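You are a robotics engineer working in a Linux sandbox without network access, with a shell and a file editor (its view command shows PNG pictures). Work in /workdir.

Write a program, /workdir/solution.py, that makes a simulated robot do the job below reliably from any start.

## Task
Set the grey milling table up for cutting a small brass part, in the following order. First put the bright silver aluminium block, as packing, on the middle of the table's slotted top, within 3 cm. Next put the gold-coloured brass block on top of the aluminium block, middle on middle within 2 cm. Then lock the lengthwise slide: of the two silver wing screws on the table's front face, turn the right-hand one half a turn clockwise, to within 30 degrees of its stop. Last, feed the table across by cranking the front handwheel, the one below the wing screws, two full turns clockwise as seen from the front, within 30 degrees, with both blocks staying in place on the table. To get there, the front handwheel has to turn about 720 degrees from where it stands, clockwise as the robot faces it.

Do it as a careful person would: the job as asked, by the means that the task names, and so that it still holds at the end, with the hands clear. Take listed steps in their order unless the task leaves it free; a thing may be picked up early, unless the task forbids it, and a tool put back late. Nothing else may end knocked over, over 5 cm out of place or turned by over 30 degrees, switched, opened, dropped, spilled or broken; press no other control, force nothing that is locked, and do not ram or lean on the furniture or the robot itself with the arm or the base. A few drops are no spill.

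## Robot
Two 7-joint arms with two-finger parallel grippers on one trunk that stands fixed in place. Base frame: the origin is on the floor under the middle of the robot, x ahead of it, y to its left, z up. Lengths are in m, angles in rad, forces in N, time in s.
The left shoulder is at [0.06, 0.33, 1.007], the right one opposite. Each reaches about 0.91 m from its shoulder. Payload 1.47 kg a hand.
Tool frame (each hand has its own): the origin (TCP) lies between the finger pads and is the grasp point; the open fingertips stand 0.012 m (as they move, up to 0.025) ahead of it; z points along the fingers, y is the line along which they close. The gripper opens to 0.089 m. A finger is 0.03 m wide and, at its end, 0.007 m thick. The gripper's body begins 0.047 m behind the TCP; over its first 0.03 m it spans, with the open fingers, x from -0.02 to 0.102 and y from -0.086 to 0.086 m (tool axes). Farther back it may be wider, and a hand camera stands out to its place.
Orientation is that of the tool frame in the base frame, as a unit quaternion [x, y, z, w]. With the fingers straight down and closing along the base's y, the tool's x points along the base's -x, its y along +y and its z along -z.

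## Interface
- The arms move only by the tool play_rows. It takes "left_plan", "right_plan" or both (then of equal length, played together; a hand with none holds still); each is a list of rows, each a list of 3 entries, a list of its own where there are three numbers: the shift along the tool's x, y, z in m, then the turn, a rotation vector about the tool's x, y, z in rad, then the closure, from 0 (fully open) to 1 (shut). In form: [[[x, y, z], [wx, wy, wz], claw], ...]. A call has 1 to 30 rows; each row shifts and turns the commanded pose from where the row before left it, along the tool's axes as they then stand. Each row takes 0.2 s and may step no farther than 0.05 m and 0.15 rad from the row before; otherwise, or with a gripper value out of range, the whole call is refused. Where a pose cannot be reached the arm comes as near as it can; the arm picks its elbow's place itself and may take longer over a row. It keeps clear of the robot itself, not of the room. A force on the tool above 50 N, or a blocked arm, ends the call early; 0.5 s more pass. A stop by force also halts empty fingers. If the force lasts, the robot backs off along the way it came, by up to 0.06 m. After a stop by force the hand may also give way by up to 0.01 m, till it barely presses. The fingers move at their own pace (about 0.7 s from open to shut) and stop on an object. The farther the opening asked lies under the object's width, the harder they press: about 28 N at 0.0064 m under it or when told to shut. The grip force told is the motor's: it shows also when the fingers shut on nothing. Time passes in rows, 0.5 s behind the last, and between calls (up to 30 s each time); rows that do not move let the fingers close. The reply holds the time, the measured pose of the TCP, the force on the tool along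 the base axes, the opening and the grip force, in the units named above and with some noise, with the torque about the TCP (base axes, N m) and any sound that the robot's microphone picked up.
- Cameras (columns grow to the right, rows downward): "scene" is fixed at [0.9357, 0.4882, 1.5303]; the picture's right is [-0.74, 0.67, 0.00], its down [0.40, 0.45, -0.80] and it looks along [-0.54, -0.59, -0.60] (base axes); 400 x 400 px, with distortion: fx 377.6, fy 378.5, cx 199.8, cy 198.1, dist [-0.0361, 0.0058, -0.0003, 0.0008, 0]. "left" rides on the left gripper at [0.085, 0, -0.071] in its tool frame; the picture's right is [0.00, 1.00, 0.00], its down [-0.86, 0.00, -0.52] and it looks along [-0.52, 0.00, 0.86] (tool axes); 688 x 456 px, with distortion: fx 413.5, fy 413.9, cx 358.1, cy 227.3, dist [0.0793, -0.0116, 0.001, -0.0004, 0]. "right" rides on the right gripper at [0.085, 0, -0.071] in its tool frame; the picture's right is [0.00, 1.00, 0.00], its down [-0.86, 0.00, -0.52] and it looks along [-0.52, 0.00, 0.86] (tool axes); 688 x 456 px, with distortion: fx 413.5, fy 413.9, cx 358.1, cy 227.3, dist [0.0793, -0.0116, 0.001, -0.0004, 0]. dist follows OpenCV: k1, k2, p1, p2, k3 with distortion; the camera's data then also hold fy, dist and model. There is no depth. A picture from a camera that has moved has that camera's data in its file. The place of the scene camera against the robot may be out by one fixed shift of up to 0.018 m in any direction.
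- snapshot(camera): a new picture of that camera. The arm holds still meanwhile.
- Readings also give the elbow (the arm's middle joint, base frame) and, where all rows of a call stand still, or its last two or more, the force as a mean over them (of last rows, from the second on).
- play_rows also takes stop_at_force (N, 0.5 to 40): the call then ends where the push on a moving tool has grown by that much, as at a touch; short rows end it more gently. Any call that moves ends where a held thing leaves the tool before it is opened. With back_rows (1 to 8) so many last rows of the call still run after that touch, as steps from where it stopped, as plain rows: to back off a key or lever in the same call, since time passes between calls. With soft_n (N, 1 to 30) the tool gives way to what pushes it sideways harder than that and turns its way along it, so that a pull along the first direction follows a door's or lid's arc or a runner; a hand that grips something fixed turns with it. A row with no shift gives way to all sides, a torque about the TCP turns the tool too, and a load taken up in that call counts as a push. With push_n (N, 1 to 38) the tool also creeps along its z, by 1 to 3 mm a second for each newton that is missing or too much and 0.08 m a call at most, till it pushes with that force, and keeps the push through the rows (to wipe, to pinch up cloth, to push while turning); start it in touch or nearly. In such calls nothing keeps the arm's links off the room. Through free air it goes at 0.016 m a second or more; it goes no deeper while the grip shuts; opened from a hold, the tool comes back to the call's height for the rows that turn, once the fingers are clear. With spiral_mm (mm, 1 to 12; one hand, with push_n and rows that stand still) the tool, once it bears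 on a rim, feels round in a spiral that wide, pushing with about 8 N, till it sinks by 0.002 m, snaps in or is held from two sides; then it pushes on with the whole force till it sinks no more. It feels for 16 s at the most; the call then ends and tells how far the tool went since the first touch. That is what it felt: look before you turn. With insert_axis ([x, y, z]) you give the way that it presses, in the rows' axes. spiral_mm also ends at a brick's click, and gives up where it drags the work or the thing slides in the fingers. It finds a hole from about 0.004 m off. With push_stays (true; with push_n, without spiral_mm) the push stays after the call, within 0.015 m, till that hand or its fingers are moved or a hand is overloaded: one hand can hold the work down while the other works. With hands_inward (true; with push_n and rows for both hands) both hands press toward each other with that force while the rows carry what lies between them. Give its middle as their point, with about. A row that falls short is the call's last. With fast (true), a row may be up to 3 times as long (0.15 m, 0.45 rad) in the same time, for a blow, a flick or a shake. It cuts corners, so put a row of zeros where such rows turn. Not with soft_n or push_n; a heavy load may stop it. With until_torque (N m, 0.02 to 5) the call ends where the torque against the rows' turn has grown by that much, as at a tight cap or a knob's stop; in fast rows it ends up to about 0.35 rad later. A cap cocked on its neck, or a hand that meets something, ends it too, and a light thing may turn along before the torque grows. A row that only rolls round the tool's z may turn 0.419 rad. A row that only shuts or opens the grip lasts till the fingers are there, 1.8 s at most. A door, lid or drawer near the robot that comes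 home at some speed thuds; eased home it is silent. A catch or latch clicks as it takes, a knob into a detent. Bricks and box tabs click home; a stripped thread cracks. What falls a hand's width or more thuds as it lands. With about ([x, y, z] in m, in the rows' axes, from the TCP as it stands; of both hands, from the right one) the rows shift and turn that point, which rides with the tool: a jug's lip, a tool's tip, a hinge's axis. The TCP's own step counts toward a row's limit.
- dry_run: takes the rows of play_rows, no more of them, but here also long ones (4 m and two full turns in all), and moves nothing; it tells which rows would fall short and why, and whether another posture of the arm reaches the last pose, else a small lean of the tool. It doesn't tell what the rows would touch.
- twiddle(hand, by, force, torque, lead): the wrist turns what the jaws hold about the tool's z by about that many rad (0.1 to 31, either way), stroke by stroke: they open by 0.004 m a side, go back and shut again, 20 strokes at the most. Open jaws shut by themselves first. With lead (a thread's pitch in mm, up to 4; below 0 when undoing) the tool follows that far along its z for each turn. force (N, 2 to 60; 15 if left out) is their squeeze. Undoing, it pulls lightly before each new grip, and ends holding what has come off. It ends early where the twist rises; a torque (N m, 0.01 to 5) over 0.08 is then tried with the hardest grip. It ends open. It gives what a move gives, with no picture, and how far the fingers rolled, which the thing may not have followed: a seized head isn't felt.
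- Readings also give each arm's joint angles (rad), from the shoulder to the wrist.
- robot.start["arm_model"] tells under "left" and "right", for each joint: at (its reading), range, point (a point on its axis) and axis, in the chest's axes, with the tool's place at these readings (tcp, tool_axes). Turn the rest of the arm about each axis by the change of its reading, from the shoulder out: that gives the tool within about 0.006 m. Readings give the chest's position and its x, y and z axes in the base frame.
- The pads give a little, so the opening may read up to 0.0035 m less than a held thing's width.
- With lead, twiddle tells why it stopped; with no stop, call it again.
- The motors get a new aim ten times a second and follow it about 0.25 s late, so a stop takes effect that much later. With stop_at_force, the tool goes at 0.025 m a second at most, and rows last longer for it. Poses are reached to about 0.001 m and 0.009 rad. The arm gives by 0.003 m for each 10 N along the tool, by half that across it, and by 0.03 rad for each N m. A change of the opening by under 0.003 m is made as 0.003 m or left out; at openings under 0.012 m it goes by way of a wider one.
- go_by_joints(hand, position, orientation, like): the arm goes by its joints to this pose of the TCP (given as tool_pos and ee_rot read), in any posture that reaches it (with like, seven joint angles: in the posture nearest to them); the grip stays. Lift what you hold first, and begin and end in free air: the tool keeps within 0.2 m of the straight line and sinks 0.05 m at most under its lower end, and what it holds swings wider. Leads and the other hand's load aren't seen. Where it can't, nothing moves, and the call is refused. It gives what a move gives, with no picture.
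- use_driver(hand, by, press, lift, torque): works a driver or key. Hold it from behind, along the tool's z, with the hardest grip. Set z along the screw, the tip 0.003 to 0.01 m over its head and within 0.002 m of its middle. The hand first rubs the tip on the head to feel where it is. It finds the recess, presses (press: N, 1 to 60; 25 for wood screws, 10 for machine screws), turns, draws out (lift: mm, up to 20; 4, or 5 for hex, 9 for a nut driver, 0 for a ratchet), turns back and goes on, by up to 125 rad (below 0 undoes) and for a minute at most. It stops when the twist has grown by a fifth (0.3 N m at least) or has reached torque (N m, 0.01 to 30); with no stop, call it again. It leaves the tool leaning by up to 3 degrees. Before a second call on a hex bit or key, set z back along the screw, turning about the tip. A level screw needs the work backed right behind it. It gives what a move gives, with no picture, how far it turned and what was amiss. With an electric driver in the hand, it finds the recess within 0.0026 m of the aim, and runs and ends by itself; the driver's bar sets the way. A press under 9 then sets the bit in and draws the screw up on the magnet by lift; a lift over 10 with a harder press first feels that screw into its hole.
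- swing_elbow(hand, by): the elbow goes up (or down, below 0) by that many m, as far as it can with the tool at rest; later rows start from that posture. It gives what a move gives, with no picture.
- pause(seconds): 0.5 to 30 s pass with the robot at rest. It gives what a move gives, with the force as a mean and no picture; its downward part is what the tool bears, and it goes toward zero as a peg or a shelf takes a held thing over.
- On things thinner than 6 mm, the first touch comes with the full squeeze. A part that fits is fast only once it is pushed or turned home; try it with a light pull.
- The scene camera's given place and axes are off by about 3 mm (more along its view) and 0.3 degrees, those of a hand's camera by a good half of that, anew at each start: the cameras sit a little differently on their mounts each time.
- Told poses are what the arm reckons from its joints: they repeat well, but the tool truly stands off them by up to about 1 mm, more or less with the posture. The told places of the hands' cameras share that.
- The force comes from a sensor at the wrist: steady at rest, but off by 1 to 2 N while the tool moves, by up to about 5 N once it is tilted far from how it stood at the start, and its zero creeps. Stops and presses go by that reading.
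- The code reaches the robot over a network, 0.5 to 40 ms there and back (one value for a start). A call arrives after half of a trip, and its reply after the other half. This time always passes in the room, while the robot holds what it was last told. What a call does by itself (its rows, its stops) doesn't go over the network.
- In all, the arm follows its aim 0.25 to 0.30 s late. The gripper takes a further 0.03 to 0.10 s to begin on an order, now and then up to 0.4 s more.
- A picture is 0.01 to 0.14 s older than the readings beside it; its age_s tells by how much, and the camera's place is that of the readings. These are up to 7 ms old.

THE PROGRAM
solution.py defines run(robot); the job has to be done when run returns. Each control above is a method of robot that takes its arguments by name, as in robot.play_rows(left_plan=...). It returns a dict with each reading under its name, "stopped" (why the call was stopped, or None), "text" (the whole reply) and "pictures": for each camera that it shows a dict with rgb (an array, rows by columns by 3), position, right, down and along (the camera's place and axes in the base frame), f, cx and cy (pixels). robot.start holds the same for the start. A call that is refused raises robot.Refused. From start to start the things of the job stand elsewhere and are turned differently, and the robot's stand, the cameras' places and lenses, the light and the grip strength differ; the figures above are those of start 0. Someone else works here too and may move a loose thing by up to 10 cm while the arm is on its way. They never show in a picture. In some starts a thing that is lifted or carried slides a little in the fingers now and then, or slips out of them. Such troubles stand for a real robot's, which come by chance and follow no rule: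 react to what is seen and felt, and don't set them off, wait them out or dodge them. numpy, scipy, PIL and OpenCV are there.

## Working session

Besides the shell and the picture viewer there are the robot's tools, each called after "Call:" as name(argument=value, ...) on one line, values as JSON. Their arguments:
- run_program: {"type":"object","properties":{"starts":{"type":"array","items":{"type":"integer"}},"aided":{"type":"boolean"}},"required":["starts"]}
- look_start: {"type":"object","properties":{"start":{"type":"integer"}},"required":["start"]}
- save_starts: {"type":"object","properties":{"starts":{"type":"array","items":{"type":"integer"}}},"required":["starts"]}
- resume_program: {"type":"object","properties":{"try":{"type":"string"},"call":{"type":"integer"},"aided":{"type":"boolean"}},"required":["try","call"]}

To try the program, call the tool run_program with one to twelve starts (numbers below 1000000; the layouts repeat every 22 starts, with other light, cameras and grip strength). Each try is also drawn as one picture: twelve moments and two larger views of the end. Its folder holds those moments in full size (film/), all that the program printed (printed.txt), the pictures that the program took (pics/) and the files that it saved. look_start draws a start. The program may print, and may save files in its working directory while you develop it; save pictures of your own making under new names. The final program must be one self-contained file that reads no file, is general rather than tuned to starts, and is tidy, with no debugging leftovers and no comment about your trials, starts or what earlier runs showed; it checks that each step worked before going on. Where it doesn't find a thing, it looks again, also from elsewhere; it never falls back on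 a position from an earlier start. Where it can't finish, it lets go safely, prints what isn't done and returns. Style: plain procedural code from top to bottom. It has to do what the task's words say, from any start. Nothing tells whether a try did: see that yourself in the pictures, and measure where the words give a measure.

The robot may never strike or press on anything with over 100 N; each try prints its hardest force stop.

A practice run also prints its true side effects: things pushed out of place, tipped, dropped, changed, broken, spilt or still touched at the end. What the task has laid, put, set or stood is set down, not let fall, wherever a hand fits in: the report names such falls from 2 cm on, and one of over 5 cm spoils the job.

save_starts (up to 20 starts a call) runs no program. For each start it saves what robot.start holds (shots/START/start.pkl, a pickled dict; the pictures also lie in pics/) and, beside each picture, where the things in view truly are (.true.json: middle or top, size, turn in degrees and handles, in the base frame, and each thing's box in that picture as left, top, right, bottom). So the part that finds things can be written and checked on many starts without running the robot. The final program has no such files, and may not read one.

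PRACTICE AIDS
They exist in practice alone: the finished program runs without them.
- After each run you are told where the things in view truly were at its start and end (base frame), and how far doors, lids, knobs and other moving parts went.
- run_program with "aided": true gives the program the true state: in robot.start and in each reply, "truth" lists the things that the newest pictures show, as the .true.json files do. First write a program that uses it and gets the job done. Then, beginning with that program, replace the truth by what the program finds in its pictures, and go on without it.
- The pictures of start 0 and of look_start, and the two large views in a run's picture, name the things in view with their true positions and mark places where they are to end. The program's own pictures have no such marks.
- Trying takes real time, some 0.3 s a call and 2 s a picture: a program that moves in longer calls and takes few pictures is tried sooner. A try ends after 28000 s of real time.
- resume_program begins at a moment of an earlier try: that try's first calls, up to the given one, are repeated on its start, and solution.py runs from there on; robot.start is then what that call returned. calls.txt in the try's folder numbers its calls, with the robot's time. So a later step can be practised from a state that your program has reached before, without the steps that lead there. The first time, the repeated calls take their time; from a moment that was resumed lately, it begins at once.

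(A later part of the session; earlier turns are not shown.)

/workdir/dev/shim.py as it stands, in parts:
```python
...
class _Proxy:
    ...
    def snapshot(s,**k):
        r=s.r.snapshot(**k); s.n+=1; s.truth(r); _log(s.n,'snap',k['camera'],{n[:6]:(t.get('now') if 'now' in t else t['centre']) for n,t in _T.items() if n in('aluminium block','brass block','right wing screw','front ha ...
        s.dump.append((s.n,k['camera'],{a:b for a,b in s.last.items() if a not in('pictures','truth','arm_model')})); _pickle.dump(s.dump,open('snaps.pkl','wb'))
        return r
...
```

Call:
run_program(starts=[2010,2011,2012,2013,2014,2015,2016,2017,2018,2019,2020,2021])

```text
start 2010: the program ran to its end; ended at 219 s after 136 calls; force stops 0; side effects: none; picture: runs/026_start2010/film.png
truly, at the start (base frame, m): aluminium block middle [0.496, -0.211, 0.895], turned -5.0 degrees; slotted table top top [0.715, -0.003, 1.012], turned -90.0 degrees; brass block middle [0.51, -0.11, 0.892], turned -90.0 degrees; right wing screw middle [0.613, -0.041, 0.981], turned to 0.0 degrees (shut 0.0, open 180.0); front handwheel middle [0.547, 0.011, 0.946], turned to -0.1 degrees (shut 0.0, open 360.0); front handwheel grip middle [0.504, 0.042, 0.934], turned to 0.0 degrees (shut 0.0, open 360.0); left wing screw middle [0.614, 0.05, 0.981], turned to 0.0 degrees (shut 0.0, open 180.0); steel bush middle [0.51, -0.31, 0.895], turned -90.0 degrees; long board middle [0.637, -0.046, 0.897], turned -90.0 degrees; end handwheel middle [0.714, -0.278, 0.989], turned to 0.0 degrees (shut 0.0, open 360.0); slotted table middle [0.715, -0.011, 0.995], slid to -0.0 (shut -0.095, open 0.115); saddle middle [0.714, 0.005, 0.966], slid to -0.0 (shut -0.025, open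 0.075)
truly, at the end (base frame, m): aluminium block middle [0.721, -0.002, 1.027], turned 26.0 degrees; slotted table top top [0.721, -0.003, 1.012], turned -90.0 degrees; brass block middle [0.72, -0.002, 1.054], turned -63.0 degrees; right wing screw middle [0.62, -0.041, 0.981], turned to 160.6 degrees (shut 0.0, open 180.0); front handwheel middle [0.547, 0.011, 0.946], turned to 720.6 degrees (shut 0.0, open 360.0); small engine muffler middle [0.515, -0.532, 0.903], turned -118.0 degrees; flange nut middle [0.539, 0.4, 0.89], turned 77.0 degrees; short clamp bolt middle [0.543, 0.416, 0.891], turned 77.0 degrees; steel bush middle [0.51, -0.31, 0.895], turned -90.0 degrees; digital caliper middle [0.561, 0.353, 0.884], turned -156.0 degrees; caliper slider middle [0.636, 0.375, 0.889], slid to 0.0 (shut 0.0, open 0.15); flange nut middle [0.62, 0.298, 0.895], turned -70.0 degrees; long bolt's clamp plate middle [0.629, 0.301, 0.897], slid to 0.0326 (shut 0.0, open 0.076); long clamp bolt middle [0.627, 0.3, 0.896], turned -70.0 degrees
truly, parts that move: right wing screw turns from 0 (shut) to 180 (open) degrees: 0 at the start, 0 to 160.6 on the way, 160.6 at the end; front handwheel turns from 0 (shut) to 360 (open) degrees: -0.1 at the start, -0.1 to 720.6 on the way, 720.6 at the end; front handwheel grip turns from 0 (shut) to 360 (open) degrees: 0 at the start, -0.1 to 719.7 on the way, 719.7 at the end; left wing screw turns from 0 (shut) to 180 (open) degrees: 0 at the start, 0 to 0 on the way, 0 at the end; end handwheel turns from 0 (shut) to 360 (open) degrees: 0 at the start, 0 to 0.1 on the way, 0.1 at the end; slotted table slides from -95 (shut) to 115 (open) mm: -0 at the start, -0 to -0 on the way, -0 at the end; saddle slides from -25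 (shut) to 75 (open) mm: -0 at the start, -0 to 6 on the way, 6 at the end; short bolt's clamp plate slides from 0 (shut) to 66 (open) mm: 11 at the start, 11 to 11 on the way, 11 at the end
Blocks stacked: aluminium 1 mm off the table's middle, brass 2 mm off the aluminium's.
Right wing screw turned by 162 degrees.
Front wheel turned by 720 degrees.
Blocks stacked: aluminium 1 mm off the table's middle, brass 2 mm off the aluminium's.

start 2011: the program ran to its end; ended at 224 s after 136 calls; force stops 0; side effects: none; picture: runs/026_start2011/film.png
truly, at the start (base frame, m): aluminium block middle [0.501, -0.148, 0.895], turned -170.0 degrees; slotted table top top [0.715, 0.047, 1.012], turned -90.0 degrees; brass block middle [0.51, -0.06, 0.892], turned -90.0 degrees; right wing screw middle [0.614, 0.009, 0.981], turned to 0.0 degrees (shut 0.0, open 180.0); front handwheel middle [0.547, 0.061, 0.946], turned to -0.1 degrees (shut 0.0, open 360.0); front handwheel grip middle [0.504, 0.092, 0.934], turned to 0.0 degrees (shut 0.0, open 360.0); left wing screw middle [0.614, 0.1, 0.981], turned to 0.0 degrees (shut 0.0, open 180.0); steel bush middle [0.51, -0.26, 0.895], turned -90.0 degrees; end handwheel middle [0.714, -0.228, 0.989], turned to 0.0 degrees (shut 0.0, open 360.0); slotted table middle [0.715, 0.039, 0.995], slid to -0.0 (shut -0.095, open 0.115)
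truly, at the end (base frame, m): aluminium block middle [0.719, 0.046, 1.027], turned -150.0 degrees; slotted table top top [0.72, 0.048, 1.012], turned -90.0 degrees; brass block middle [0.719, 0.047, 1.055], turned -60.0 degrees; right wing screw middle [0.619, 0.01, 0.981], turned to 164.1 degrees (shut 0.0, open 180.0); front handwheel middle [0.547, 0.062, 0.946], turned to 716.7 degrees (shut 0.0, open 360.0); small engine muffler middle [0.515, -0.482, 0.903], turned -118.0 degrees; flange nut middle [0.539, 0.45, 0.89], turned 77.0 degrees; short clamp bolt middle [0.543, 0.466, 0.891], turned 77.0 degrees; short bolt's clamp plate middle [0.56, 0.481, 0.892], slid to 0.011 (shut 0.0, open 0.066); digital caliper middle [0.561, 0.403, 0.884], turned -156.0 degrees; steel bush middle [0.51, -0.26, 0.895], turned -90.0 degrees; long clamp bolt middle [0.627, 0.35, 0.896], turned -70.0 degrees; caliper slider middle [0.636, 0.425, 0.889], slid to 0.0 (shut 0.0, open 0.15); large brass washer middle [0.621, 0.544, 0.881], turned -90.0 degrees; small plastic bag middle [0.606, 0.591, 0.883]
truly, parts that move: right wing screw turns from 0 (shut) to 180 (open) degrees: 0 at the start, 0 to 164.1 on the way, 164.1 at the end; front handwheel turns from 0 (shut) to 360 (open) degrees: -0.1 at the start, -0.1 to 716.7 on the way, 716.7 at the end; front handwheel grip turns from 0 (shut) to 360 (open) degrees: 0 at the start, 0 to 717.6 on the way, 717.6 at the end; left wing screw turns from 0 (shut) to 180 (open) degrees: 0 at the start, 0 to 0 on the way, 0 at the end; end handwheel turns from 0 (shut) to 360 (open) degrees: 0 at the start, 0 to 0.1 on the way, 0.1 at the end; slotted table slides from -95 (shut) to 115 (open) mm: -0 at the start, -0 to -0 on the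 way, -0 at the end; short bolt's clamp plate slides from 0 (shut) to 66 (open) mm: 11 at the start, 11 to 11 on the way, 11 at the end; long bolt's clamp plate slides from 0 (shut) to 76 (open) mm: 31.5 at the start, 31.5 to 32.5 on the way, 32.5 at the end
Blocks stacked: aluminium 1 mm off the table's middle, brass 1 mm off the aluminium's.
Right wing screw turned by 165 degrees.
Front wheel turned by 718 degrees.
Blocks stacked: aluminium 1 mm off the table's middle, brass 0 mm off the aluminium's.

start 2012: the program ran to its end; ended at 221 s after 135 calls; force stops 0; side effects: none; picture: runs/026_start2012/film.png
truly, at the start (base frame, m): aluminium block middle [0.529, -0.217, 0.895], turned 72.0 degrees; slotted table top top [0.715, -0.003, 1.012], turned -90.0 degrees; brass block middle [0.51, -0.11, 0.892], turned -90.0 degrees; right wing screw middle [0.613, -0.041, 0.981], turned to 0.0 degrees (shut 0.0, open 180.0); front handwheel middle [0.547, 0.011, 0.946], turned to -0.1 degrees (shut 0.0, open 360.0); front handwheel grip middle [0.504, 0.042, 0.934], turned to 0.0 degrees (shut 0.0, open 360.0); left wing screw middle [0.614, 0.05, 0.981], turned to 0.0 degrees (shut 0.0, open 180.0); steel bush middle [0.51, -0.31, 0.895], turned -90.0 degrees; nylon offcut middle [0.531, 0.342, 0.881], turned -65.0 degrees; long board middle [0.637, -0.046, 0.897], turned -90.0 degrees; slotted table middle [0.715, -0.011, 0.995], slid to -0.0 (shut -0.095, open 0.115); end handwheel middle [0.714, -0.278, 0.989], turned to 0.0 degrees (shut 0.0, open 360.0); flange nut middle [0.62, 0.298, 0.895], turned -70.0 degrees; digital caliper middle [0.561, 0.353, 0.884], turned -156.0 degrees; long bolt's clamp plate middle [0.63, 0.301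, 0.898], slid to 0.0315 (shut 0.0, open 0.076); long clamp bolt middle [0.627, 0.3, 0.896], turned -70.0 degrees
truly, at the end (base frame, m): aluminium block middle [0.719, -0.002, 1.027], turned 116.0 degrees; slotted table top top [0.721, -0.003, 1.012], turned -90.0 degrees; brass block middle [0.719, -0.004, 1.055], turned -63.0 degrees; right wing screw middle [0.62, -0.041, 0.981], turned to 165.1 degrees (shut 0.0, open 180.0); front handwheel middle [0.547, 0.011, 0.946], turned to 717.9 degrees (shut 0.0, open 360.0); small engine muffler middle [0.515, -0.532, 0.903], turned -118.0 degrees; flange nut middle [0.539, 0.4, 0.89], turned 77.0 degrees; short clamp bolt middle [0.543, 0.416, 0.891], turned 77.0 degrees; steel bush middle [0.51, -0.31, 0.895], turned -90.0 degrees; digital caliper middle [0.561, 0.353, 0.884], turned -156.0 degrees; caliper slider middle [0.636, 0.375, 0.889], slid to 0.0 (shut 0.0, open 0.15); flange nut middle [0.62, 0.298, 0.895], turned -70.0 degrees; long bolt's clamp plate middle [0.629, 0.301, 0.897], slid to 0.0329 (shut 0.0, open 0.076); long clamp bolt middle [0.627, 0.3, 0.896], turned -70.0 degrees
truly, parts that move: right wing screw turns from 0 (shut) to 180 (open) degrees: 0 at the start, 0 to 165.1 on the way, 165.1 at the end; front handwheel turns from 0 (shut) to 360 (open) degrees: -0.1 at the start, -1.6 to 717.9 on the way, 717.9 at the end; front handwheel grip turns from 0 (shut) to 360 (open) degrees: 0 at the start, -3.7 to 715.3 on the way, 715.3 at the end; left wing screw turns from 0 (shut) to 180 (open) degrees: 0 at the start, 0 to 0 on the way, 0 at the end; slotted table slides from -95 (shut) to 115 (open) mm: -0 at the start, -0 to -0 on the way, -0 at the end; end handwheel turns from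 0 (shut) to 360 (open) degrees: 0 at the start, 0 to 0.1 on the way, 0.1 at the end; long bolt's clamp plate slides from 0 (shut) to 76 (open) mm: 31.5 at the start, 31.5 to 32.9 on the way, 32.9 at the end; short bolt's clamp plate slides from 0 (shut) to 66 (open) mm: 11 at the start, 11 to 11 on the way, 11 at the end
Blocks stacked: aluminium 1 mm off the table's middle, brass 2 mm off the aluminium's.
Right wing screw turned by 165 degrees.
Front wheel turned by 717 degrees.
Blocks stacked: aluminium 1 mm off the table's middle, brass 2 mm off the aluminium's.

start 2013: the program ran to its end; ended at 212 s after 134 calls; force stops 0; side effects: none; picture: runs/026_start2013/film.png
truly, at the start (base frame, m): aluminium block middle [0.524, -0.115, 0.895], turned -55.0 degrees; slotted table top top [0.715, 0.097, 1.012], turned -90.0 degrees; brass block middle [0.537, -0.028, 0.892], turned -90.0 degrees; right wing screw middle [0.614, 0.059, 0.981], turned to 0.0 degrees (shut 0.0, open 180.0); front handwheel middle [0.547, 0.111, 0.946], turned to -0.1 degrees (shut 0.0, open 360.0); front handwheel grip middle [0.504, 0.142, 0.934], turned to 0.0 degrees (shut 0.0, open 360.0); steel bush middle [0.51, -0.21, 0.895], turned -90.0 degrees; left wing screw middle [0.614, 0.15, 0.981], turned to 0.0 degrees (shut 0.0, open 180.0); end handwheel middle [0.715, -0.178, 0.989], turned to 0.0 degrees (shut 0.0, open 360.0); long board middle [0.638, 0.054, 0.897], turned -90.0 degrees; small engine muffler middle [0.515, -0.432, 0.903], turned -118.0 degrees; end handwheel grip middle [0.732, -0.221, 0.962], turned to -0.0 degrees (shut 0.0, open 360.0); nylon offcut middle [0.531, 0.442, 0.881], turned -65.0 degrees; slotted table middle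 [0.715, 0.089, 0.995], slid to -0.0 (shut -0.095, open 0.115)
truly, at the end (base frame, m): aluminium block middle [0.722, 0.096, 1.027], turned -57.0 degrees; slotted table top top [0.721, 0.097, 1.012], turned -90.0 degrees; brass block middle [0.721, 0.097, 1.055], turned -57.0 degrees; right wing screw middle [0.619, 0.06, 0.981], turned to 164.8 degrees (shut 0.0, open 180.0); front handwheel middle [0.547, 0.112, 0.946], turned to 718.4 degrees (shut 0.0, open 360.0); small engine muffler middle [0.515, -0.432, 0.903], turned -118.0 degrees; flange nut middle [0.539, 0.5, 0.89], turned 77.0 degrees; short clamp bolt middle [0.543, 0.516, 0.891], turned 77.0 degrees; digital caliper middle [0.561, 0.453, 0.884], turned -156.0 degrees; flange nut middle [0.62, 0.398, 0.895], turned -70.0 degrees; long bolt's clamp plate middle [0.629, 0.401, 0.897], slid to 0.0326 (shut 0.0, open 0.076); long clamp bolt middle [0.627, 0.4, 0.896], turned -70.0 degrees; front handwheel grip middle [0.504, 0.142, 0.933], turned to 717.7 degrees (shut 0.0, open 360.0); steel bush middle [0.51, -0.21, 0.895], turned -90.0 degrees; left wing screw middle [0.62, 0.15, 0.981], turned to 0.0 degrees (shut 0.0, open 180.0)
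truly, parts that move: right wing screw turns from 0 (shut) to 180 (open) degrees: 0 at the start, 0 to 164.8 on the way, 164.8 at the end; front handwheel turns from 0 (shut) to 360 (open) degrees: -0.1 at the start, -0.1 to 718.4 on the way, 718.4 at the end; front handwheel grip turns from 0 (shut) to 360 (open) degrees: 0 at the start, 0 to 717.7 on the way, 717.7 at the end; left wing screw turns from 0 (shut) to 180 (open) degrees: 0 at the start, 0 to 0 on the way, 0 at the end; end handwheel turns from 0 (shut) to 360 (open) degrees: 0 at the start, 0 to 0.1 on the way, 0.1 at the end; end handwheel grip turns from 0 (shut) to 360 (open) degrees: -0 at the start, -0 to -0 on the way, -0 at the end; slotted table slides from -95 (shut) to 115 (open) mm: -0 at the start, -0 to -0 on the way, -0 at the end; short bolt's clamp plate slides from 0 (shut) to 66 (open) mm: 11 at the start, 11 to 11 on the way, 11 at the end
Blocks stacked: aluminium 2 mm off the table's middle, brass 2 mm off the aluminium's.
Right wing screw turned by 165 degrees.
Front wheel turned by 719 degrees.
Blocks stacked: aluminium 2 mm off the table's middle, brass 2 mm off the aluminium's.

start 2014: the program ran to its end; ended at 239 s after 147 calls; force stops 1, the hardest at 50 N; side effects: none; picture: runs/026_start2014/film.png
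truly, at the start (base frame, m): aluminium block middle [0.592, -0.17, 0.895], turned -114.0 degrees; slotted table top top [0.765, 0.047, 1.012], turned -90.0 degrees; brass block middle [0.579, -0.046, 0.892], turned -90.0 degrees; right wing screw middle [0.664, 0.009, 0.981], turned to 0.0 degrees (shut 0.0, open 180.0); front handwheel middle [0.597, 0.061, 0.946], turned to -0.1 degrees (shut 0.0, open 360.0); front handwheel grip middle [0.554, 0.092, 0.934], turned to 0.0 degrees (shut 0.0, open 360.0); steel bush middle [0.56, -0.26, 0.895], turned -90.0 degrees; left wing screw middle [0.664, 0.1, 0.981], turned to 0.0 degrees (shut 0.0, open 180.0)
truly, at the end (base frame, m): aluminium block middle [0.771, 0.047, 1.027], turned -62.0 degrees; slotted table top top [0.77, 0.047, 1.012], turned -90.0 degrees; brass block middle [0.77, 0.048, 1.055], turned -152.0 degrees; right wing screw middle [0.669, 0.009, 0.981], turned to 166.3 degrees (shut 0.0, open 180.0); front handwheel middle [0.597, 0.061, 0.946], turned to 721.0 degrees (shut 0.0, open 360.0); small engine muffler middle [0.565, -0.482, 0.903], turned -118.0 degrees; flange nut middle [0.589, 0.45, 0.89], turned 77.0 degrees; short clamp bolt middle [0.593, 0.466, 0.891], turned 77.0 degrees; short bolt's clamp plate middle [0.61, 0.481, 0.892], slid to 0.011 (shut 0.0, open 0.066); digital caliper middle [0.611, 0.403, 0.884], turned -156.0 degrees; steel bush middle [0.56, -0.26, 0.895], turned -90.0 degrees
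truly, parts that move: right wing screw turns from 0 (shut) to 180 (open) degrees: 0 at the start, 0 to 166.3 on the way, 166.3 at the end; front handwheel turns from 0 (shut) to 360 (open) degrees: -0.1 at the start, -0.2 to 721 on the way, 721 at the end; front handwheel grip turns from 0 (shut) to 360 (open) degrees: 0 at the start, 0 to 721.6 on the way, 721.2 at the end; left wing screw turns from 0 (shut) to 180 (open) degrees: 0 at the start, 0 to 0 on the way, 0 at the end; short bolt's clamp plate slides from 0 (shut) to 66 (open) mm: 11 at the start, 11 to 11 on the way, 11 at the end; end handwheel turns from 0 (shut) to 360 (open) degrees: 0 at the start, 0 to 0.1 on the way, 0.1 at the end; slotted table slides from -95 (shut) to 115 (open) mm: -0 at the start, -0 to -0 on the way, -0 at the end; saddle slides from -25 (shut) to 75 (open) mm: -0 at the start, -0 to 6 on the way, 6 at the end
Blocks stacked: aluminium 1 mm off the table's middle, brass 1 mm off the aluminium's.
Right wing screw turned by 166 degrees.
Front wheel turned by 721 degrees.
Blocks stacked: aluminium 0 mm off the table's middle, brass 1 mm off the aluminium's.

start 2015: the program ran to its end; ended at 221 s after 132 calls; force stops 0; side effects: none; picture: runs/026_start2015/film.png
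truly, at the start (base frame, m): aluminium block middle [0.526, -0.162, 0.895], turned -162.0 degrees; slotted table top top [0.715, 0.047, 1.012], turned -90.0 degrees; brass block middle [0.502, -0.055, 0.892], turned -90.0 degrees; right wing screw middle [0.614, 0.009, 0.981], turned to 0.0 degrees (shut 0.0, open 180.0); front handwheel middle [0.547, 0.061, 0.946], turned to -0.1 degrees (shut 0.0, open 360.0); front handwheel grip middle [0.504, 0.092, 0.934], turned to 0.0 degrees (shut 0.0, open 360.0); steel bush middle [0.51, -0.26, 0.895], turned -90.0 degrees; left wing screw middle [0.614, 0.1, 0.981], turned to 0.0 degrees (shut 0.0, open 180.0); end handwheel middle [0.714, -0.228, 0.989], turned to 0.0 degrees (shut 0.0, open 360.0); long board middle [0.638, 0.004, 0.897], turned -90.0 degrees; nylon offcut middle [0.531, 0.392, 0.881], turned -65.0 degrees; end handwheel grip middle [0.732, -0.271, 0.962], turned to -0.0 degrees (shut 0.0, open 360.0)
truly, at the end (base frame, m): aluminium block middle [0.72, 0.048, 1.027], turned -150.0 degrees; slotted table top top [0.721, 0.047, 1.012], turned -90.0 degrees; brass block middle [0.719, 0.05, 1.055], turned -60.0 degrees; right wing screw middle [0.62, 0.009, 0.981], turned to 164.7 degrees (shut 0.0, open 180.0); front handwheel middle [0.547, 0.061, 0.946], turned to 718.9 degrees (shut 0.0, open 360.0); small engine muffler middle [0.515, -0.482, 0.903], turned -118.0 degrees; flange nut middle [0.539, 0.45, 0.89], turned 77.0 degrees; short clamp bolt middle [0.543, 0.466, 0.891], turned 77.0 degrees; short bolt's clamp plate middle [0.56, 0.481, 0.892], slid to 0.011 (shut 0.0, open 0.066); digital caliper middle [0.561, 0.403, 0.884], turned -156.0 degrees; steel bush middle [0.51, -0.26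, 0.895], turned -90.0 degrees; large brass washer middle [0.621, 0.544, 0.881], turned -90.0 degrees; small plastic bag middle [0.606, 0.591, 0.883]
truly, parts that move: right wing screw turns from 0 (shut) to 180 (open) degrees: 0 at the start, 0 to 164.7 on the way, 164.7 at the end; front handwheel turns from 0 (shut) to 360 (open) degrees: -0.1 at the start, -0.5 to 718.9 on the way, 718.9 at the end; front handwheel grip turns from 0 (shut) to 360 (open) degrees: 0 at the start, -0.7 to 719.1 on the way, 719.1 at the end; left wing screw turns from 0 (shut) to 180 (open) degrees: 0 at the start, 0 to 0 on the way, 0 at the end; end handwheel turns from 0 (shut) to 360 (open) degrees: 0 at the start, 0 to 0.1 on the way, 0.1 at the end; end handwheel grip turns from 0 (shut) to 360 (open) degrees: -0 at the start, -0 to -0 on the way, 0 at the end; short bolt's clamp plate slides from 0 (shut) to 66 (open) mm: 11 at the start, 11 to 11 on the way, 11 at the end; long bolt's clamp plate slides from 0 (shut) to 76 (open) mm: 31.5 at the start, 31.5 to 32.9 on the way, 32.9 at the end
Blocks stacked: aluminium 2 mm off the table's middle, brass 2 mm off the aluminium's.
Right wing screw turned by 165 degrees.
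Front wheel turned by 719 degrees.
Blocks stacked: aluminium 1 mm off the table's middle, brass 2 mm off the aluminium's.

start 2016: the program ran to its end; ended at 222 s after 133 calls; force stops 0; side effects: none; picture: runs/026_start2016/film.png
truly, at the start (base frame, m): aluminium block middle [0.506, -0.167, 0.895], turned 156.0 degrees; slotted table top top [0.715, 0.047, 1.012], turned -90.0 degrees; brass block middle [0.51, -0.06, 0.892], turned -90.0 degrees; right wing screw middle [0.614, 0.009, 0.981], turned to 0.0 degrees (shut 0.0, open 180.0); front handwheel middle [0.547, 0.061, 0.946], turned to -0.1 degrees (shut 0.0, open 360.0); front handwheel grip middle [0.504, 0.092, 0.934], turned to 0.0 degrees (shut 0.0, open 360.0); left wing screw middle [0.614, 0.1, 0.981], turned to 0.0 degrees (shut 0.0, open 180.0); nylon offcut middle [0.531, 0.392, 0.881], turned -65.0 degrees; steel bush middle [0.51, -0.26, 0.895], turned -90.0 degrees; flange nut middle [0.62, 0.348, 0.895], turned -70.0 degrees; slotted table middle [0.715, 0.039, 0.995], slid to -0.0 (shut -0.095, open 0.115)
truly, at the end (base frame, m): aluminium block middle [0.721, 0.049, 1.027], turned 120.0 degrees; slotted table top top [0.721, 0.048, 1.012], turned -90.0 degrees; brass block middle [0.72, 0.051, 1.055], turned -60.0 degrees; right wing screw middle [0.619, 0.01, 0.981], turned to 164.3 degrees (shut 0.0, open 180.0); front handwheel middle [0.547, 0.062, 0.946], turned to 717.4 degrees (shut 0.0, open 360.0); small engine muffler middle [0.515, -0.482, 0.903], turned -118.0 degrees; digital caliper middle [0.561, 0.403, 0.884], turned -156.0 degrees; steel bush middle [0.51, -0.26, 0.895], turned -90.0 degrees; flange nut middle [0.62, 0.348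, 0.895], turned -70.0 degrees; long bolt's clamp plate middle [0.629, 0.351, 0.897], slid to 0.0327 (shut 0.0, open 0.076); long clamp bolt middle [0.627, 0.35, 0.896], turned -70.0 degrees
truly, parts that move: right wing screw turns from 0 (shut) to 180 (open) degrees: 0 at the start, 0 to 164.3 on the way, 164.3 at the end; front handwheel turns from 0 (shut) to 360 (open) degrees: -0.1 at the start, -0.1 to 717.4 on the way, 717.4 at the end; front handwheel grip turns from 0 (shut) to 360 (open) degrees: 0 at the start, -0.2 to 716.9 on the way, 716.9 at the end; left wing screw turns from 0 (shut) to 180 (open) degrees: 0 at the start, 0 to 0 on the way, 0 at the end; slotted table slides from -95 (shut) to 115 (open) mm: -0 at the start, -0 to -0 on the way, -0 at the end; short bolt's clamp plate slides from 0 (shut) to 66 (open) mm: 11 at the start, 11 to 11 on the way, 11 at the end; long bolt's clamp plate slides from 0 (shut) to 76 (open) mm: 31.5 at the start, 31.5 to 32.7 on the way, 32.7 at the end; caliper slider slides from 0 (shut) to 150 (open) mm: 0 at the start, 0 to 0 on the way, 0 at the end
Blocks stacked: aluminium 2 mm off the table's middle, brass 2 mm off the aluminium's.
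Right wing screw turned by 164 degrees.
Front wheel turned by 717 degrees.
Blocks stacked: aluminium 4 mm off the table's middle, brass 3 mm off the aluminium's.

start 2017: the program ran to its end; ended at 223 s after 135 calls; force stops 0; side effects: none; picture: runs/026_start2017/film.png
truly, at the start (base frame, m): aluminium block middle [0.51, -0.15, 0.895], turned -90.0 degrees; slotted table top top [0.715, 0.047, 1.012], turned -90.0 degrees; brass block middle [0.532, -0.069, 0.892], turned -90.0 degrees; right wing screw middle [0.614, 0.009, 0.981], turned to 0.0 degrees (shut 0.0, open 180.0); front handwheel middle [0.547, 0.061, 0.946], turned to -0.1 degrees (shut 0.0, open 360.0); front handwheel grip middle [0.504, 0.092, 0.934], turned to 0.0 degrees (shut 0.0, open 360.0); left wing screw middle [0.614, 0.1, 0.981], turned to 0.0 degrees (shut 0.0, open 180.0); slotted table middle [0.715, 0.039, 0.995], slid to -0.0 (shut -0.095, open 0.115); saddle middle [0.714, 0.055, 0.966], slid to -0.0 (shut -0.025, open 0.075); long board middle [0.638, 0.004, 0.897], turned -90.0 degrees; cross slide table middle [0.693, 0.055, 0.94], turned -90.0 degrees; nylon offcut middle [0.531, 0.392, 0.881], turned -65.0 degrees; flange nut middle [0.62, 0.348, 0.895], turned -70.0 degrees
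truly, at the end (base frame, m): aluminium block middle [0.72, 0.047, 1.027], turned -60.0 degrees; slotted table top top [0.72, 0.047, 1.012], turned -90.0 degrees; brass block middle [0.718, 0.048, 1.055], turned -60.0 degrees; right wing screw middle [0.619, 0.009, 0.981], turned to 165.0 degrees (shut 0.0, open 180.0); front handwheel middle [0.547, 0.062, 0.946], turned to 720.9 degrees (shut 0.0, open 360.0); small engine muffler middle [0.515, -0.482, 0.903], turned -118.0 degrees; digital caliper middle [0.561, 0.403, 0.884], turned -156.0 degrees; steel bush middle [0.51, -0.26, 0.895], turned -90.0 degrees; flange nut middle [0.62, 0.348, 0.895], turned -70.0 degrees; long bolt's clamp plate middle [0.629, 0.351, 0.897], slid to 0.0326 (shut 0.0, open 0.076); long clamp bolt middle [0.627, 0.35, 0.896], turned -70.0 degrees
truly, parts that move: right wing screw turns from 0 (shut) to 180 (open) degrees: 0 at the start, 0 to 165 on the way, 165 at the end; front handwheel turns from 0 (shut) to 360 (open) degrees: -0.1 at the start, -0.1 to 720.9 on the way, 720.9 at the end; front handwheel grip turns from 0 (shut) to 360 (open) degrees: 0 at the start, -0.1 to 721 on the way, 719.7 at the end; left wing screw turns from 0 (shut) to 180 (open) degrees: 0 at the start, 0 to 0 on the way, 0 at the end; slotted table slides from -95 (shut) to 115 (open) mm: -0 at the start, -0 to -0 on the way, -0 at the end; saddle slides from -25 (shut) to 75 (open) mm: -0 at the start, -0 to 6 on the way, 6 at the end; short bolt's clamp plate slides from 0 (shut) to 66 (open) mm: 11 at the start, 11 to 11 on the way, 11 at the end; caliper zero key slides from 0 (shut) to 1 (open) mm: -0 at the start, -0 to -0 on the way, -0 at the end
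Blocks stacked: aluminium 0 mm off the table's middle, brass 2 mm off the aluminium's.
Right wing screw turned by 166 degrees.
Front wheel turned by 721 degrees.
Blocks stacked: aluminium 1 mm off the table's middle, brass 3 mm off the aluminium's.

start 2018: the program ran to its end; ended at 217 s after 134 calls; force stops 0; side effects: none; picture: runs/026_start2018/film.png
truly, at the start (base frame, m): aluminium block middle [0.498, -0.082, 0.895], turned -145.0 degrees; slotted table top top [0.715, 0.097, 1.012], turned -90.0 degrees; brass block middle [0.495, -0.017, 0.892], turned -90.0 degrees; right wing screw middle [0.614, 0.059, 0.981], turned to 0.0 degrees (shut 0.0, open 180.0); front handwheel middle [0.547, 0.111, 0.946], turned to -0.1 degrees (shut 0.0, open 360.0); front handwheel grip middle [0.504, 0.142, 0.934], turned to 0.0 degrees (shut 0.0, open 360.0); steel bush middle [0.51, -0.21, 0.895], turned -90.0 degrees; left wing screw middle [0.614, 0.15, 0.981], turned to 0.0 degrees (shut 0.0, open 180.0); end handwheel middle [0.715, -0.178, 0.989], turned to 0.0 degrees (shut 0.0, open 360.0)
truly, at the end (base frame, m): aluminium block middle [0.721, 0.099, 1.027], turned -147.0 degrees; slotted table top top [0.721, 0.098, 1.012], turned -90.0 degrees; brass block middle [0.722, 0.101, 1.054], turned -57.0 degrees; right wing screw middle [0.619, 0.06, 0.981], turned to 164.5 degrees (shut 0.0, open 180.0); front handwheel middle [0.547, 0.112, 0.946], turned to 719.0 degrees (shut 0.0, open 360.0); small engine muffler middle [0.515, -0.432, 0.903], turned -118.0 degrees; flange nut middle [0.539, 0.5, 0.89], turned 77.0 degrees; short clamp bolt middle [0.542, 0.516, 0.891], turned 77.0 degrees; digital caliper middle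 [0.561, 0.453, 0.884], turned -156.0 degrees; short bolt's clamp plate middle [0.56, 0.532, 0.892], slid to 0.011 (shut 0.0, open 0.066); long bolt's clamp plate middle [0.629, 0.401, 0.897], slid to 0.0326 (shut 0.0, open 0.076); long clamp bolt middle [0.627, 0.4, 0.896], turned -70.0 degrees; front handwheel grip middle [0.504, 0.142, 0.933], turned to 720.0 degrees (shut 0.0, open 360.0); caliper slider middle [0.636, 0.475, 0.889], slid to 0.0 (shut 0.0, open 0.15); steel bush middle [0.51, -0.21, 0.895], turned -90.0 degrees; left wing screw middle [0.619, 0.15, 0.981], turned to 0.0 degrees (shut 0.0, open 180.0)
truly, parts that move: right wing screw turns from 0 (shut) to 180 (open) degrees: 0 at the start, 0 to 164.5 on the way, 164.5 at the end; front handwheel turns from 0 (shut) to 360 (open) degrees: -0.1 at the start, -0.1 to 719 on the way, 719 at the end; front handwheel grip turns from 0 (shut) to 360 (open) degrees: 0 at the start, 0 to 720 on the way, 720 at the end; left wing screw turns from 0 (shut) to 180 (open) degrees: 0 at the start, 0 to 0 on the way, 0 at the end; end handwheel turns from 0 (shut) to 360 (open) degrees: 0 at the start, 0 to 0.1 on the way, 0.1 at the end; short bolt's clamp plate slides from 0 (shut) to 66 (open) mm: 11 at the start, 11 to 11 on the way, 11 at the end; long bolt's clamp plate slides from 0 (shut) to 76 (open) mm: 31.5 at the start, 31.5 to 32.6 on the way, 32.6 at the end; caliper slider slides from 0 (shut) to 150 (open) mm: 0 at the start, 0 to 0 on the way, 0 at the end
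Blocks stacked: aluminium 2 mm off the table's middle, brass 1 mm off the aluminium's.
Right wing screw turned by 166 degrees.
Front wheel turned by 720 degrees.
Blocks stacked: aluminium 2 mm off the table's middle, brass 1 mm off the aluminium's.

start 2019: the program ran to its end; ended at 220 s after 134 calls; force stops 0; side effects: none; picture: runs/026_start2019/film.png
truly, at the start (base frame, m): aluminium block middle [0.551, -0.098, 0.895], turned -60.0 degrees; slotted table top top [0.765, 0.097, 1.012], turned -90.0 degrees; brass block middle [0.554, -0.021, 0.892], turned -90.0 degrees; right wing screw middle [0.664, 0.059, 0.981], turned to 0.0 degrees (shut 0.0, open 180.0); front handwheel middle [0.597, 0.111, 0.946], turned to -0.1 degrees (shut 0.0, open 360.0); front handwheel grip middle [0.554, 0.142, 0.934], turned to 0.0 degrees (shut 0.0, open 360.0); left wing screw middle [0.664, 0.15, 0.981], turned to 0.0 degrees (shut 0.0, open 180.0)
truly, at the end (base frame, m): aluminium block middle [0.768, 0.097, 1.027], turned -59.0 degrees; slotted table top top [0.771, 0.097, 1.012], turned -90.0 degrees; brass block middle [0.767, 0.097, 1.055], turned -58.0 degrees; right wing screw middle [0.67, 0.059, 0.981], turned to 163.8 degrees (shut 0.0, open 180.0); front handwheel middle [0.597, 0.111, 0.946], turned to 718.1 degrees (shut 0.0, open 360.0); small engine muffler middle [0.565, -0.432, 0.903], turned -118.0 degrees; front handwheel grip middle [0.554, 0.141, 0.933], turned to 720.1 degrees (shut 0.0, open 360.0); flange nut middle [0.67, 0.398, 0.895], turned -70.0 degrees; long bolt's clamp plate middle [0.679, 0.401, 0.897], slid to 0.0328 (shut 0.0, open 0.076); steel bush middle [0.56, -0.21, 0.895], turned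 -90.0 degrees
truly, parts that move: right wing screw turns from 0 (shut) to 180 (open) degrees: 0 at the start, 0 to 163.8 on the way, 163.8 at the end; front handwheel turns from 0 (shut) to 360 (open) degrees: -0.1 at the start, -0.1 to 718.1 on the way, 718.1 at the end; front handwheel grip turns from 0 (shut) to 360 (open) degrees: 0 at the start, -0.2 to 720.1 on the way, 720.1 at the end; left wing screw turns from 0 (shut) to 180 (open) degrees: 0 at the start, 0 to 0 on the way, 0 at the end; short bolt's clamp plate slides from 0 (shut) to 66 (open) mm: 11 at the start, 11 to 11 on the way, 11 at the end; long bolt's clamp plate slides from 0 (shut) to 76 (open) mm: 31.5 at the start, 31.5 to 32.8 on the way, 32.8 at the end; end handwheel turns from 0 (shut) to 360 (open) degrees: 0 at the start, 0 to 0.1 on the way, 0.1 at the end; slotted table slides from -95 (shut) to 115 (open) mm: -0 at the start, -0 to -0 on the way, -0 at the end
Blocks stacked: aluminium 2 mm off the table's middle, brass 2 mm off the aluminium's.
Right wing screw turned by 165 degrees.
Front wheel turned by 718 degrees.
Blocks stacked: aluminium 2 mm off the table's middle, brass 2 mm off the aluminium's.

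start 2020: the program ran to its end; ended at 223 s after 133 calls; force stops 0; side effects: none; picture: runs/026_start2020/film.png
truly, at the start (base frame, m): aluminium block middle [0.509, -0.212, 0.895], turned -115.0 degrees; slotted table top top [0.715, -0.003, 1.012], turned -90.0 degrees; brass block middle [0.526, -0.107, 0.892], turned -90.0 degrees; right wing screw middle [0.613, -0.041, 0.981], turned to 0.0 degrees (shut 0.0, open 180.0); front handwheel middle [0.547, 0.011, 0.946], turned to -0.1 degrees (shut 0.0, open 360.0); front handwheel grip middle [0.504, 0.042, 0.934], turned to 0.0 degrees (shut 0.0, open 360.0); left wing screw middle [0.614, 0.05, 0.981], turned to 0.0 degrees (shut 0.0, open 180.0); steel bush middle [0.51, -0.31, 0.895], turned -90.0 degrees
truly, at the end (base frame, m): aluminium block middle [0.722, -0.002, 1.027], turned -64.0 degrees; brass block middle [0.721, -0.001, 1.055], turned -63.0 degrees; right wing screw middle [0.619, -0.04, 0.981], turned to 164.8 degrees (shut 0.0, open 180.0); front handwheel middle [0.547, 0.012, 0.946], turned to 721.4 degrees (shut 0.0, open 360.0); small engine muffler middle [0.515, -0.532, 0.903], turned -118.0 degrees; flange nut middle [0.539, 0.4, 0.89], turned 77.0 degrees; short clamp bolt middle [0.543, 0.416, 0.891], turned 77.0 degrees; short bolt's clamp plate middle [0.56, 0.431, 0.892], slid to 0.011 (shut 0.0, open 0.066); steel bush middle [0.51, -0.31, 0.895], turned -90.0 degrees; digital caliper middle [0.561, 0.353, 0.884], turned -156.0 degrees; caliper slider middle [0.636, 0.375, 0.889], slid to 0.0 (shut 0.0, open 0.15); flange nut middle [0.62, 0.298, 0.895], turned -70.0 degrees; long bolt's clamp plate middle [0.629, 0.301, 0.897], slid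 to 0.0325 (shut 0.0, open 0.076); long clamp bolt middle [0.627, 0.3, 0.896], turned -70.0 degrees
truly, parts that move: right wing screw turns from 0 (shut) to 180 (open) degrees: 0 at the start, 0 to 164.8 on the way, 164.8 at the end; front handwheel turns from 0 (shut) to 360 (open) degrees: -0.1 at the start, -0.1 to 721.4 on the way, 721.4 at the end; front handwheel grip turns from 0 (shut) to 360 (open) degrees: 0 at the start, 0 to 720.7 on the way, 720.7 at the end; left wing screw turns from 0 (shut) to 180 (open) degrees: 0 at the start, 0 to 0 on the way, 0 at the end; short bolt's clamp plate slides from 0 (shut) to 66 (open) mm: 11 at the start, 11 to 11 on the way, 11 at the end; caliper slider slides from 0 (shut) to 150 (open) mm: 0 at the start, 0 to 0 on the way, 0 at the end; slotted table slides from -95 (shut) to 115 (open) mm: -0 at the start, -0 to -0 on the way, -0 at the end; saddle slides from -25 (shut) to 75 (open) mm: -0 at the start, -0 to 6 on the way, 6 at the end
Blocks stacked: aluminium 3 mm off the table's middle, brass 2 mm off the aluminium's.
Right wing screw turned by 165 degrees.
Front wheel turned by 722 degrees.
Blocks stacked: aluminium 3 mm off the table's middle, brass 2 mm off the aluminium's.

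start 2021: the program ran to its end; ended at 221 s after 133 calls; force stops 0; side effects: none; picture: runs/026_start2021/film.png
truly, at the start (base frame, m): aluminium block middle [0.51, -0.1, 0.895], turned -90.0 degrees; slotted table top top [0.715, 0.097, 1.012], turned -90.0 degrees; brass block middle [0.503, -0.014, 0.892], turned -90.0 degrees; right wing screw middle [0.614, 0.059, 0.981], turned to 0.0 degrees (shut 0.0, open 180.0); front handwheel middle [0.547, 0.111, 0.946], turned to -0.1 degrees (shut 0.0, open 360.0); steel bush middle [0.51, -0.21, 0.895], turned -90.0 degrees; front handwheel grip middle [0.504, 0.142, 0.934], turned to 0.0 degrees (shut 0.0, open 360.0); left wing screw middle [0.614, 0.15, 0.981], turned to 0.0 degrees (shut 0.0, open 180.0); end handwheel middle [0.715, -0.178, 0.989], turned to 0.0 degrees (shut 0.0, open 360.0); long board middle [0.638, 0.054, 0.897], turned -90.0 degrees; slotted table middle [0.715, 0.089, 0.995], slid to -0.0 (shut -0.095, open 0.115); end handwheel grip middle [0.732, -0.221, 0.962], turned to -0.0 degrees (shut 0.0, open 360.0); saddle middle [0.714, 0.105, 0.966], slid to -0.0 (shut -0.025, open 0.075); cross slide table middle [0.693, 0.105, 0.94], turned -90.0 degrees
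truly, at the end (base frame, m): aluminium block middle [0.72, 0.097, 1.027], turned -57.0 degrees; slotted table top top [0.72, 0.098, 1.012], turned -90.0 degrees; brass block middle [0.72, 0.097, 1.055], turned -57.0 degrees; right wing screw middle [0.619, 0.06, 0.981], turned to 164.7 degrees (shut 0.0, open 180.0); front handwheel middle [0.547, 0.112, 0.946], turned to 720.7 degrees (shut 0.0, open 360.0); small engine muffler middle [0.515, -0.432, 0.903], turned -118.0 degrees; digital caliper middle [0.561, 0.453, 0.884], turned -156.0 degrees; flange nut middle [0.62, 0.398, 0.895], turned -70.0 degrees; long bolt's clamp plate middle [0.629, 0.401, 0.897], slid to 0.0325 (shut 0.0, open 0.076); long clamp bolt middle [0.627, 0.4, 0.896], turned -70.0 degrees; front handwheel grip middle [0.504, 0.142, 0.934], turned to 722.8 degrees (shut 0.0, open 360.0); steel bush middle [0.51, -0.21, 0.895], turned -90.0 degrees; left wing screw middle [0.619, 0.15, 0.981], turned to 0.0 degrees (shut 0.0, open 180.0)
truly, parts that move: right wing screw turns from 0 (shut) to 180 (open) degrees: 0 at the start, 0 to 164.7 on the way, 164.7 at the end; front handwheel turns from 0 (shut) to 360 (open) degrees: -0.1 at the start, -0.1 to 720.7 on the way, 720.7 at the end; front handwheel grip turns from 0 (shut) to 360 (open) degrees: 0 at the start, 0 to 722.8 on the way, 722.8 at the end; left wing screw turns from 0 (shut) to 180 (open) degrees: 0 at the start, 0 to 0 on the way, 0 at the end; end handwheel turns from 0 (shut) to 360 (open) degrees: 0 at the start, 0 to 0.1 on the way, 0.1 at the end; slotted table slides from -95 (shut) to 115 (open) mm: -0 at the start, -0 to -0 on the way, -0 at the end; end handwheel grip turns from 0 (shut) to 360 (open) degrees: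 -0 at the start, -0 to -0 on the way, -0 at the end; saddle slides from -25 (shut) to 75 (open) mm: -0 at the start, -0 to 6 on the way, 6 at the end
Blocks stacked: aluminium 1 mm off the table's middle, brass 0 mm off the aluminium's.
Right wing screw turned by 165 degrees.
Front wheel turned by 721 degrees.
Blocks stacked: aluminium 1 mm off the table's middle, brass 1 mm off the aluminium's.
```

```bash
cd /workdir && cat runs/026_start2014/calls.txt | awk '{printf "%s:%s:%s  ", $1,$2,substr($4,1,4)} END{print ""}'; grep -v "s play_rows$\|s pause$\|s snapshot$\|go_by_joints$" runs/026_start2014/calls.txt; ls runs/026_start2014/pics/*.png | xargs -n1 basename | tr '\n' ' '; ls runs/026_start2014/film
```

```text
1:5.8:play  2:11.6:play  3:13.9:play  4:15.0:paus  5:15.0:snap  6:20.9:play  7:22.0:paus  8:22.0:snap  9:24.5:play  10:25.6:paus  11:25.6:snap  12:28.2:play  13:29.3:paus  14:29.3:snap  15:31.3:play  16:32.4:paus  17:32.4:snap  18:36.8:play  19:38.0:go_b  20:39.2:go_b  21:39.9:play  22:41.0:paus  23:41.1:snap  24:45.4:play  25:47.5:play  26:51.8:play  27:53.6:play  28:55.6:play  29:56.7:play  30:57.8:play  31:59.3:play  32:60.4:paus  33:60.4:snap  34:63.0:play  35:64.1:paus  36:64.1:snap  37:68.1:play  38:69.2:paus  39:69.2:snap  40:71.2:play  41:72.3:paus  42:72.3:snap  43:75.5:play  44:76.9:go_b  45:78.3:go_b  46:79.0:play  47:80.1:paus  48:80.1:snap  49:84.0:play  50:85.4:play  51:88.7:play  52:89.8:paus  53:89.8:snap  54:91.9:play  55:93.7:play  56:95.8:play  57:96.9:play  58:97.9:play  59:100.0:play  60:101.1:paus  61:101.1:snap  62:103.6:play  63:104.7:paus  64:104.7:snap  65:110.2:play  66:113.7:play  67:115.9:go_b  68:117.0:paus  69:117.0:snap  70:119.1:play  71:120.2:paus  72:120.2:snap  73:122.4:play  74:123.5:paus  75:123.5:snap  76:125.6:play  77:127.8:play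  78:129.4:play  79:135.0:play  80:136.1:play  81:137.2:play  82:138.2:play  83:139.3:paus  84:139.3:snap  85:141.2:play  86:142.3:paus  87:142.3:snap  88:143.8:play  89:144.5:play  90:146.7:play  91:147.5:play  92:153.1:play  93:154.2:play  94:155.5:play  95:156.4:play  96:157.6:paus  97:157.6:snap  98:159.5:play  99:160.6:paus  100:160.7:snap  101:162.6:play  102:163.3:play  103:164.1:play  104:166.2:play  105:167.3:play  106:172.9:play  107:174.0:play  108:175.6:play  109:176.7:play  110:178.2:play  111:179.3:paus  112:179.3:snap  113:181.3:play  114:182.4:paus  115:182.4:snap  116:184.6:play  117:185.7:paus  118:185.7:snap  119:187.4:play  120:188.6:paus  121:188.6:snap  122:190.1:play  123:190.9:play  124:193.0:play  125:194.1:play  126:197.4:play  127:200.8:play  128:204.1:play  129:207.4:play  130:210.8:play  131:214.1:play  132:215.2:play  133:216.9:play  134:218.1:play  135:219.2:paus  136:219.2:snap  137:221.0:play  138:222.2:paus  139:222.2:snap  140:225.5:play  141:229.6:play  142:230.7:paus  143:230.7:snap  144:232.5:play  145:233.6:paus  146:233.6:snap  147:239.2:play  
000_left.png 000_right.png 000_scene.png 007_right.png 011_right.png 014_right.png 018_right.png 021_right.png 028_right.png 041_right.png 045_right.png 049_right.png 052_right.png 059_right.png 066_right.png 076_right.png 079_right.png 086_left.png 089_left.png 093_left.png 103_left.png 107_left.png 118_left.png 121_left.png 135_left.png 139_left.png 142_left.png 145_left.png 163_left.png 166_left.png 171_right.png 174_right.png 00_0s.png
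01_21s.png
02_37s.png
03_58s.png
04_76s.png
05_90s.png
06_110s.png
07_123s.png
08_153s.png
09_182s.png
10_204s.png
11_239s.png
```

View /workdir/runs/026_start2014/film.png

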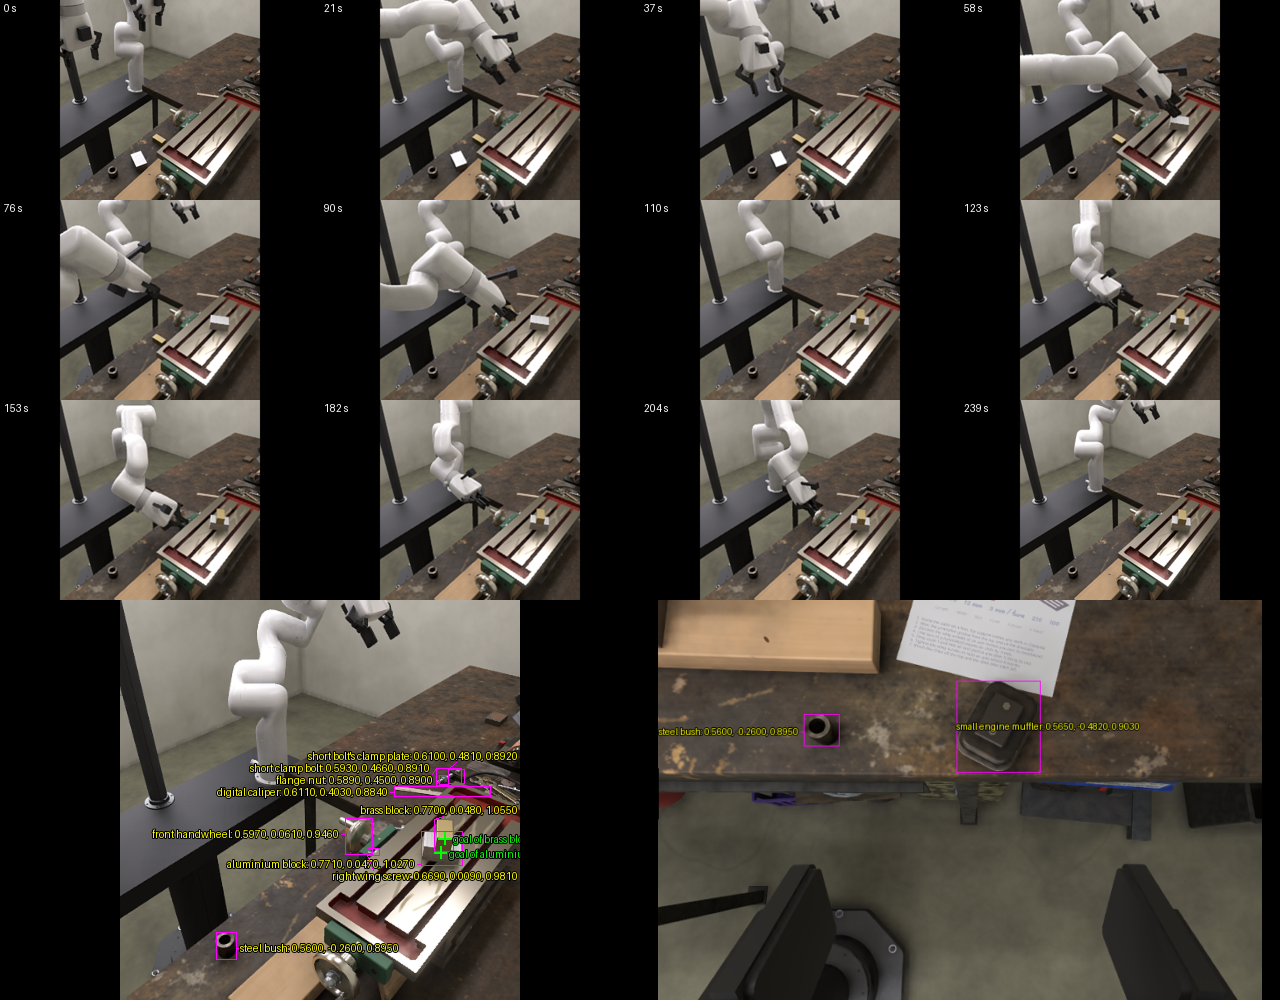

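```bash
cd /workdir && cat > solution.py <<'EOF'
def run(robot):
    print(robot.start["text"][:1800])
    robot.snapshot(camera="left"); robot.snapshot(camera="scene")
EOF
```

```text
(no output)
```

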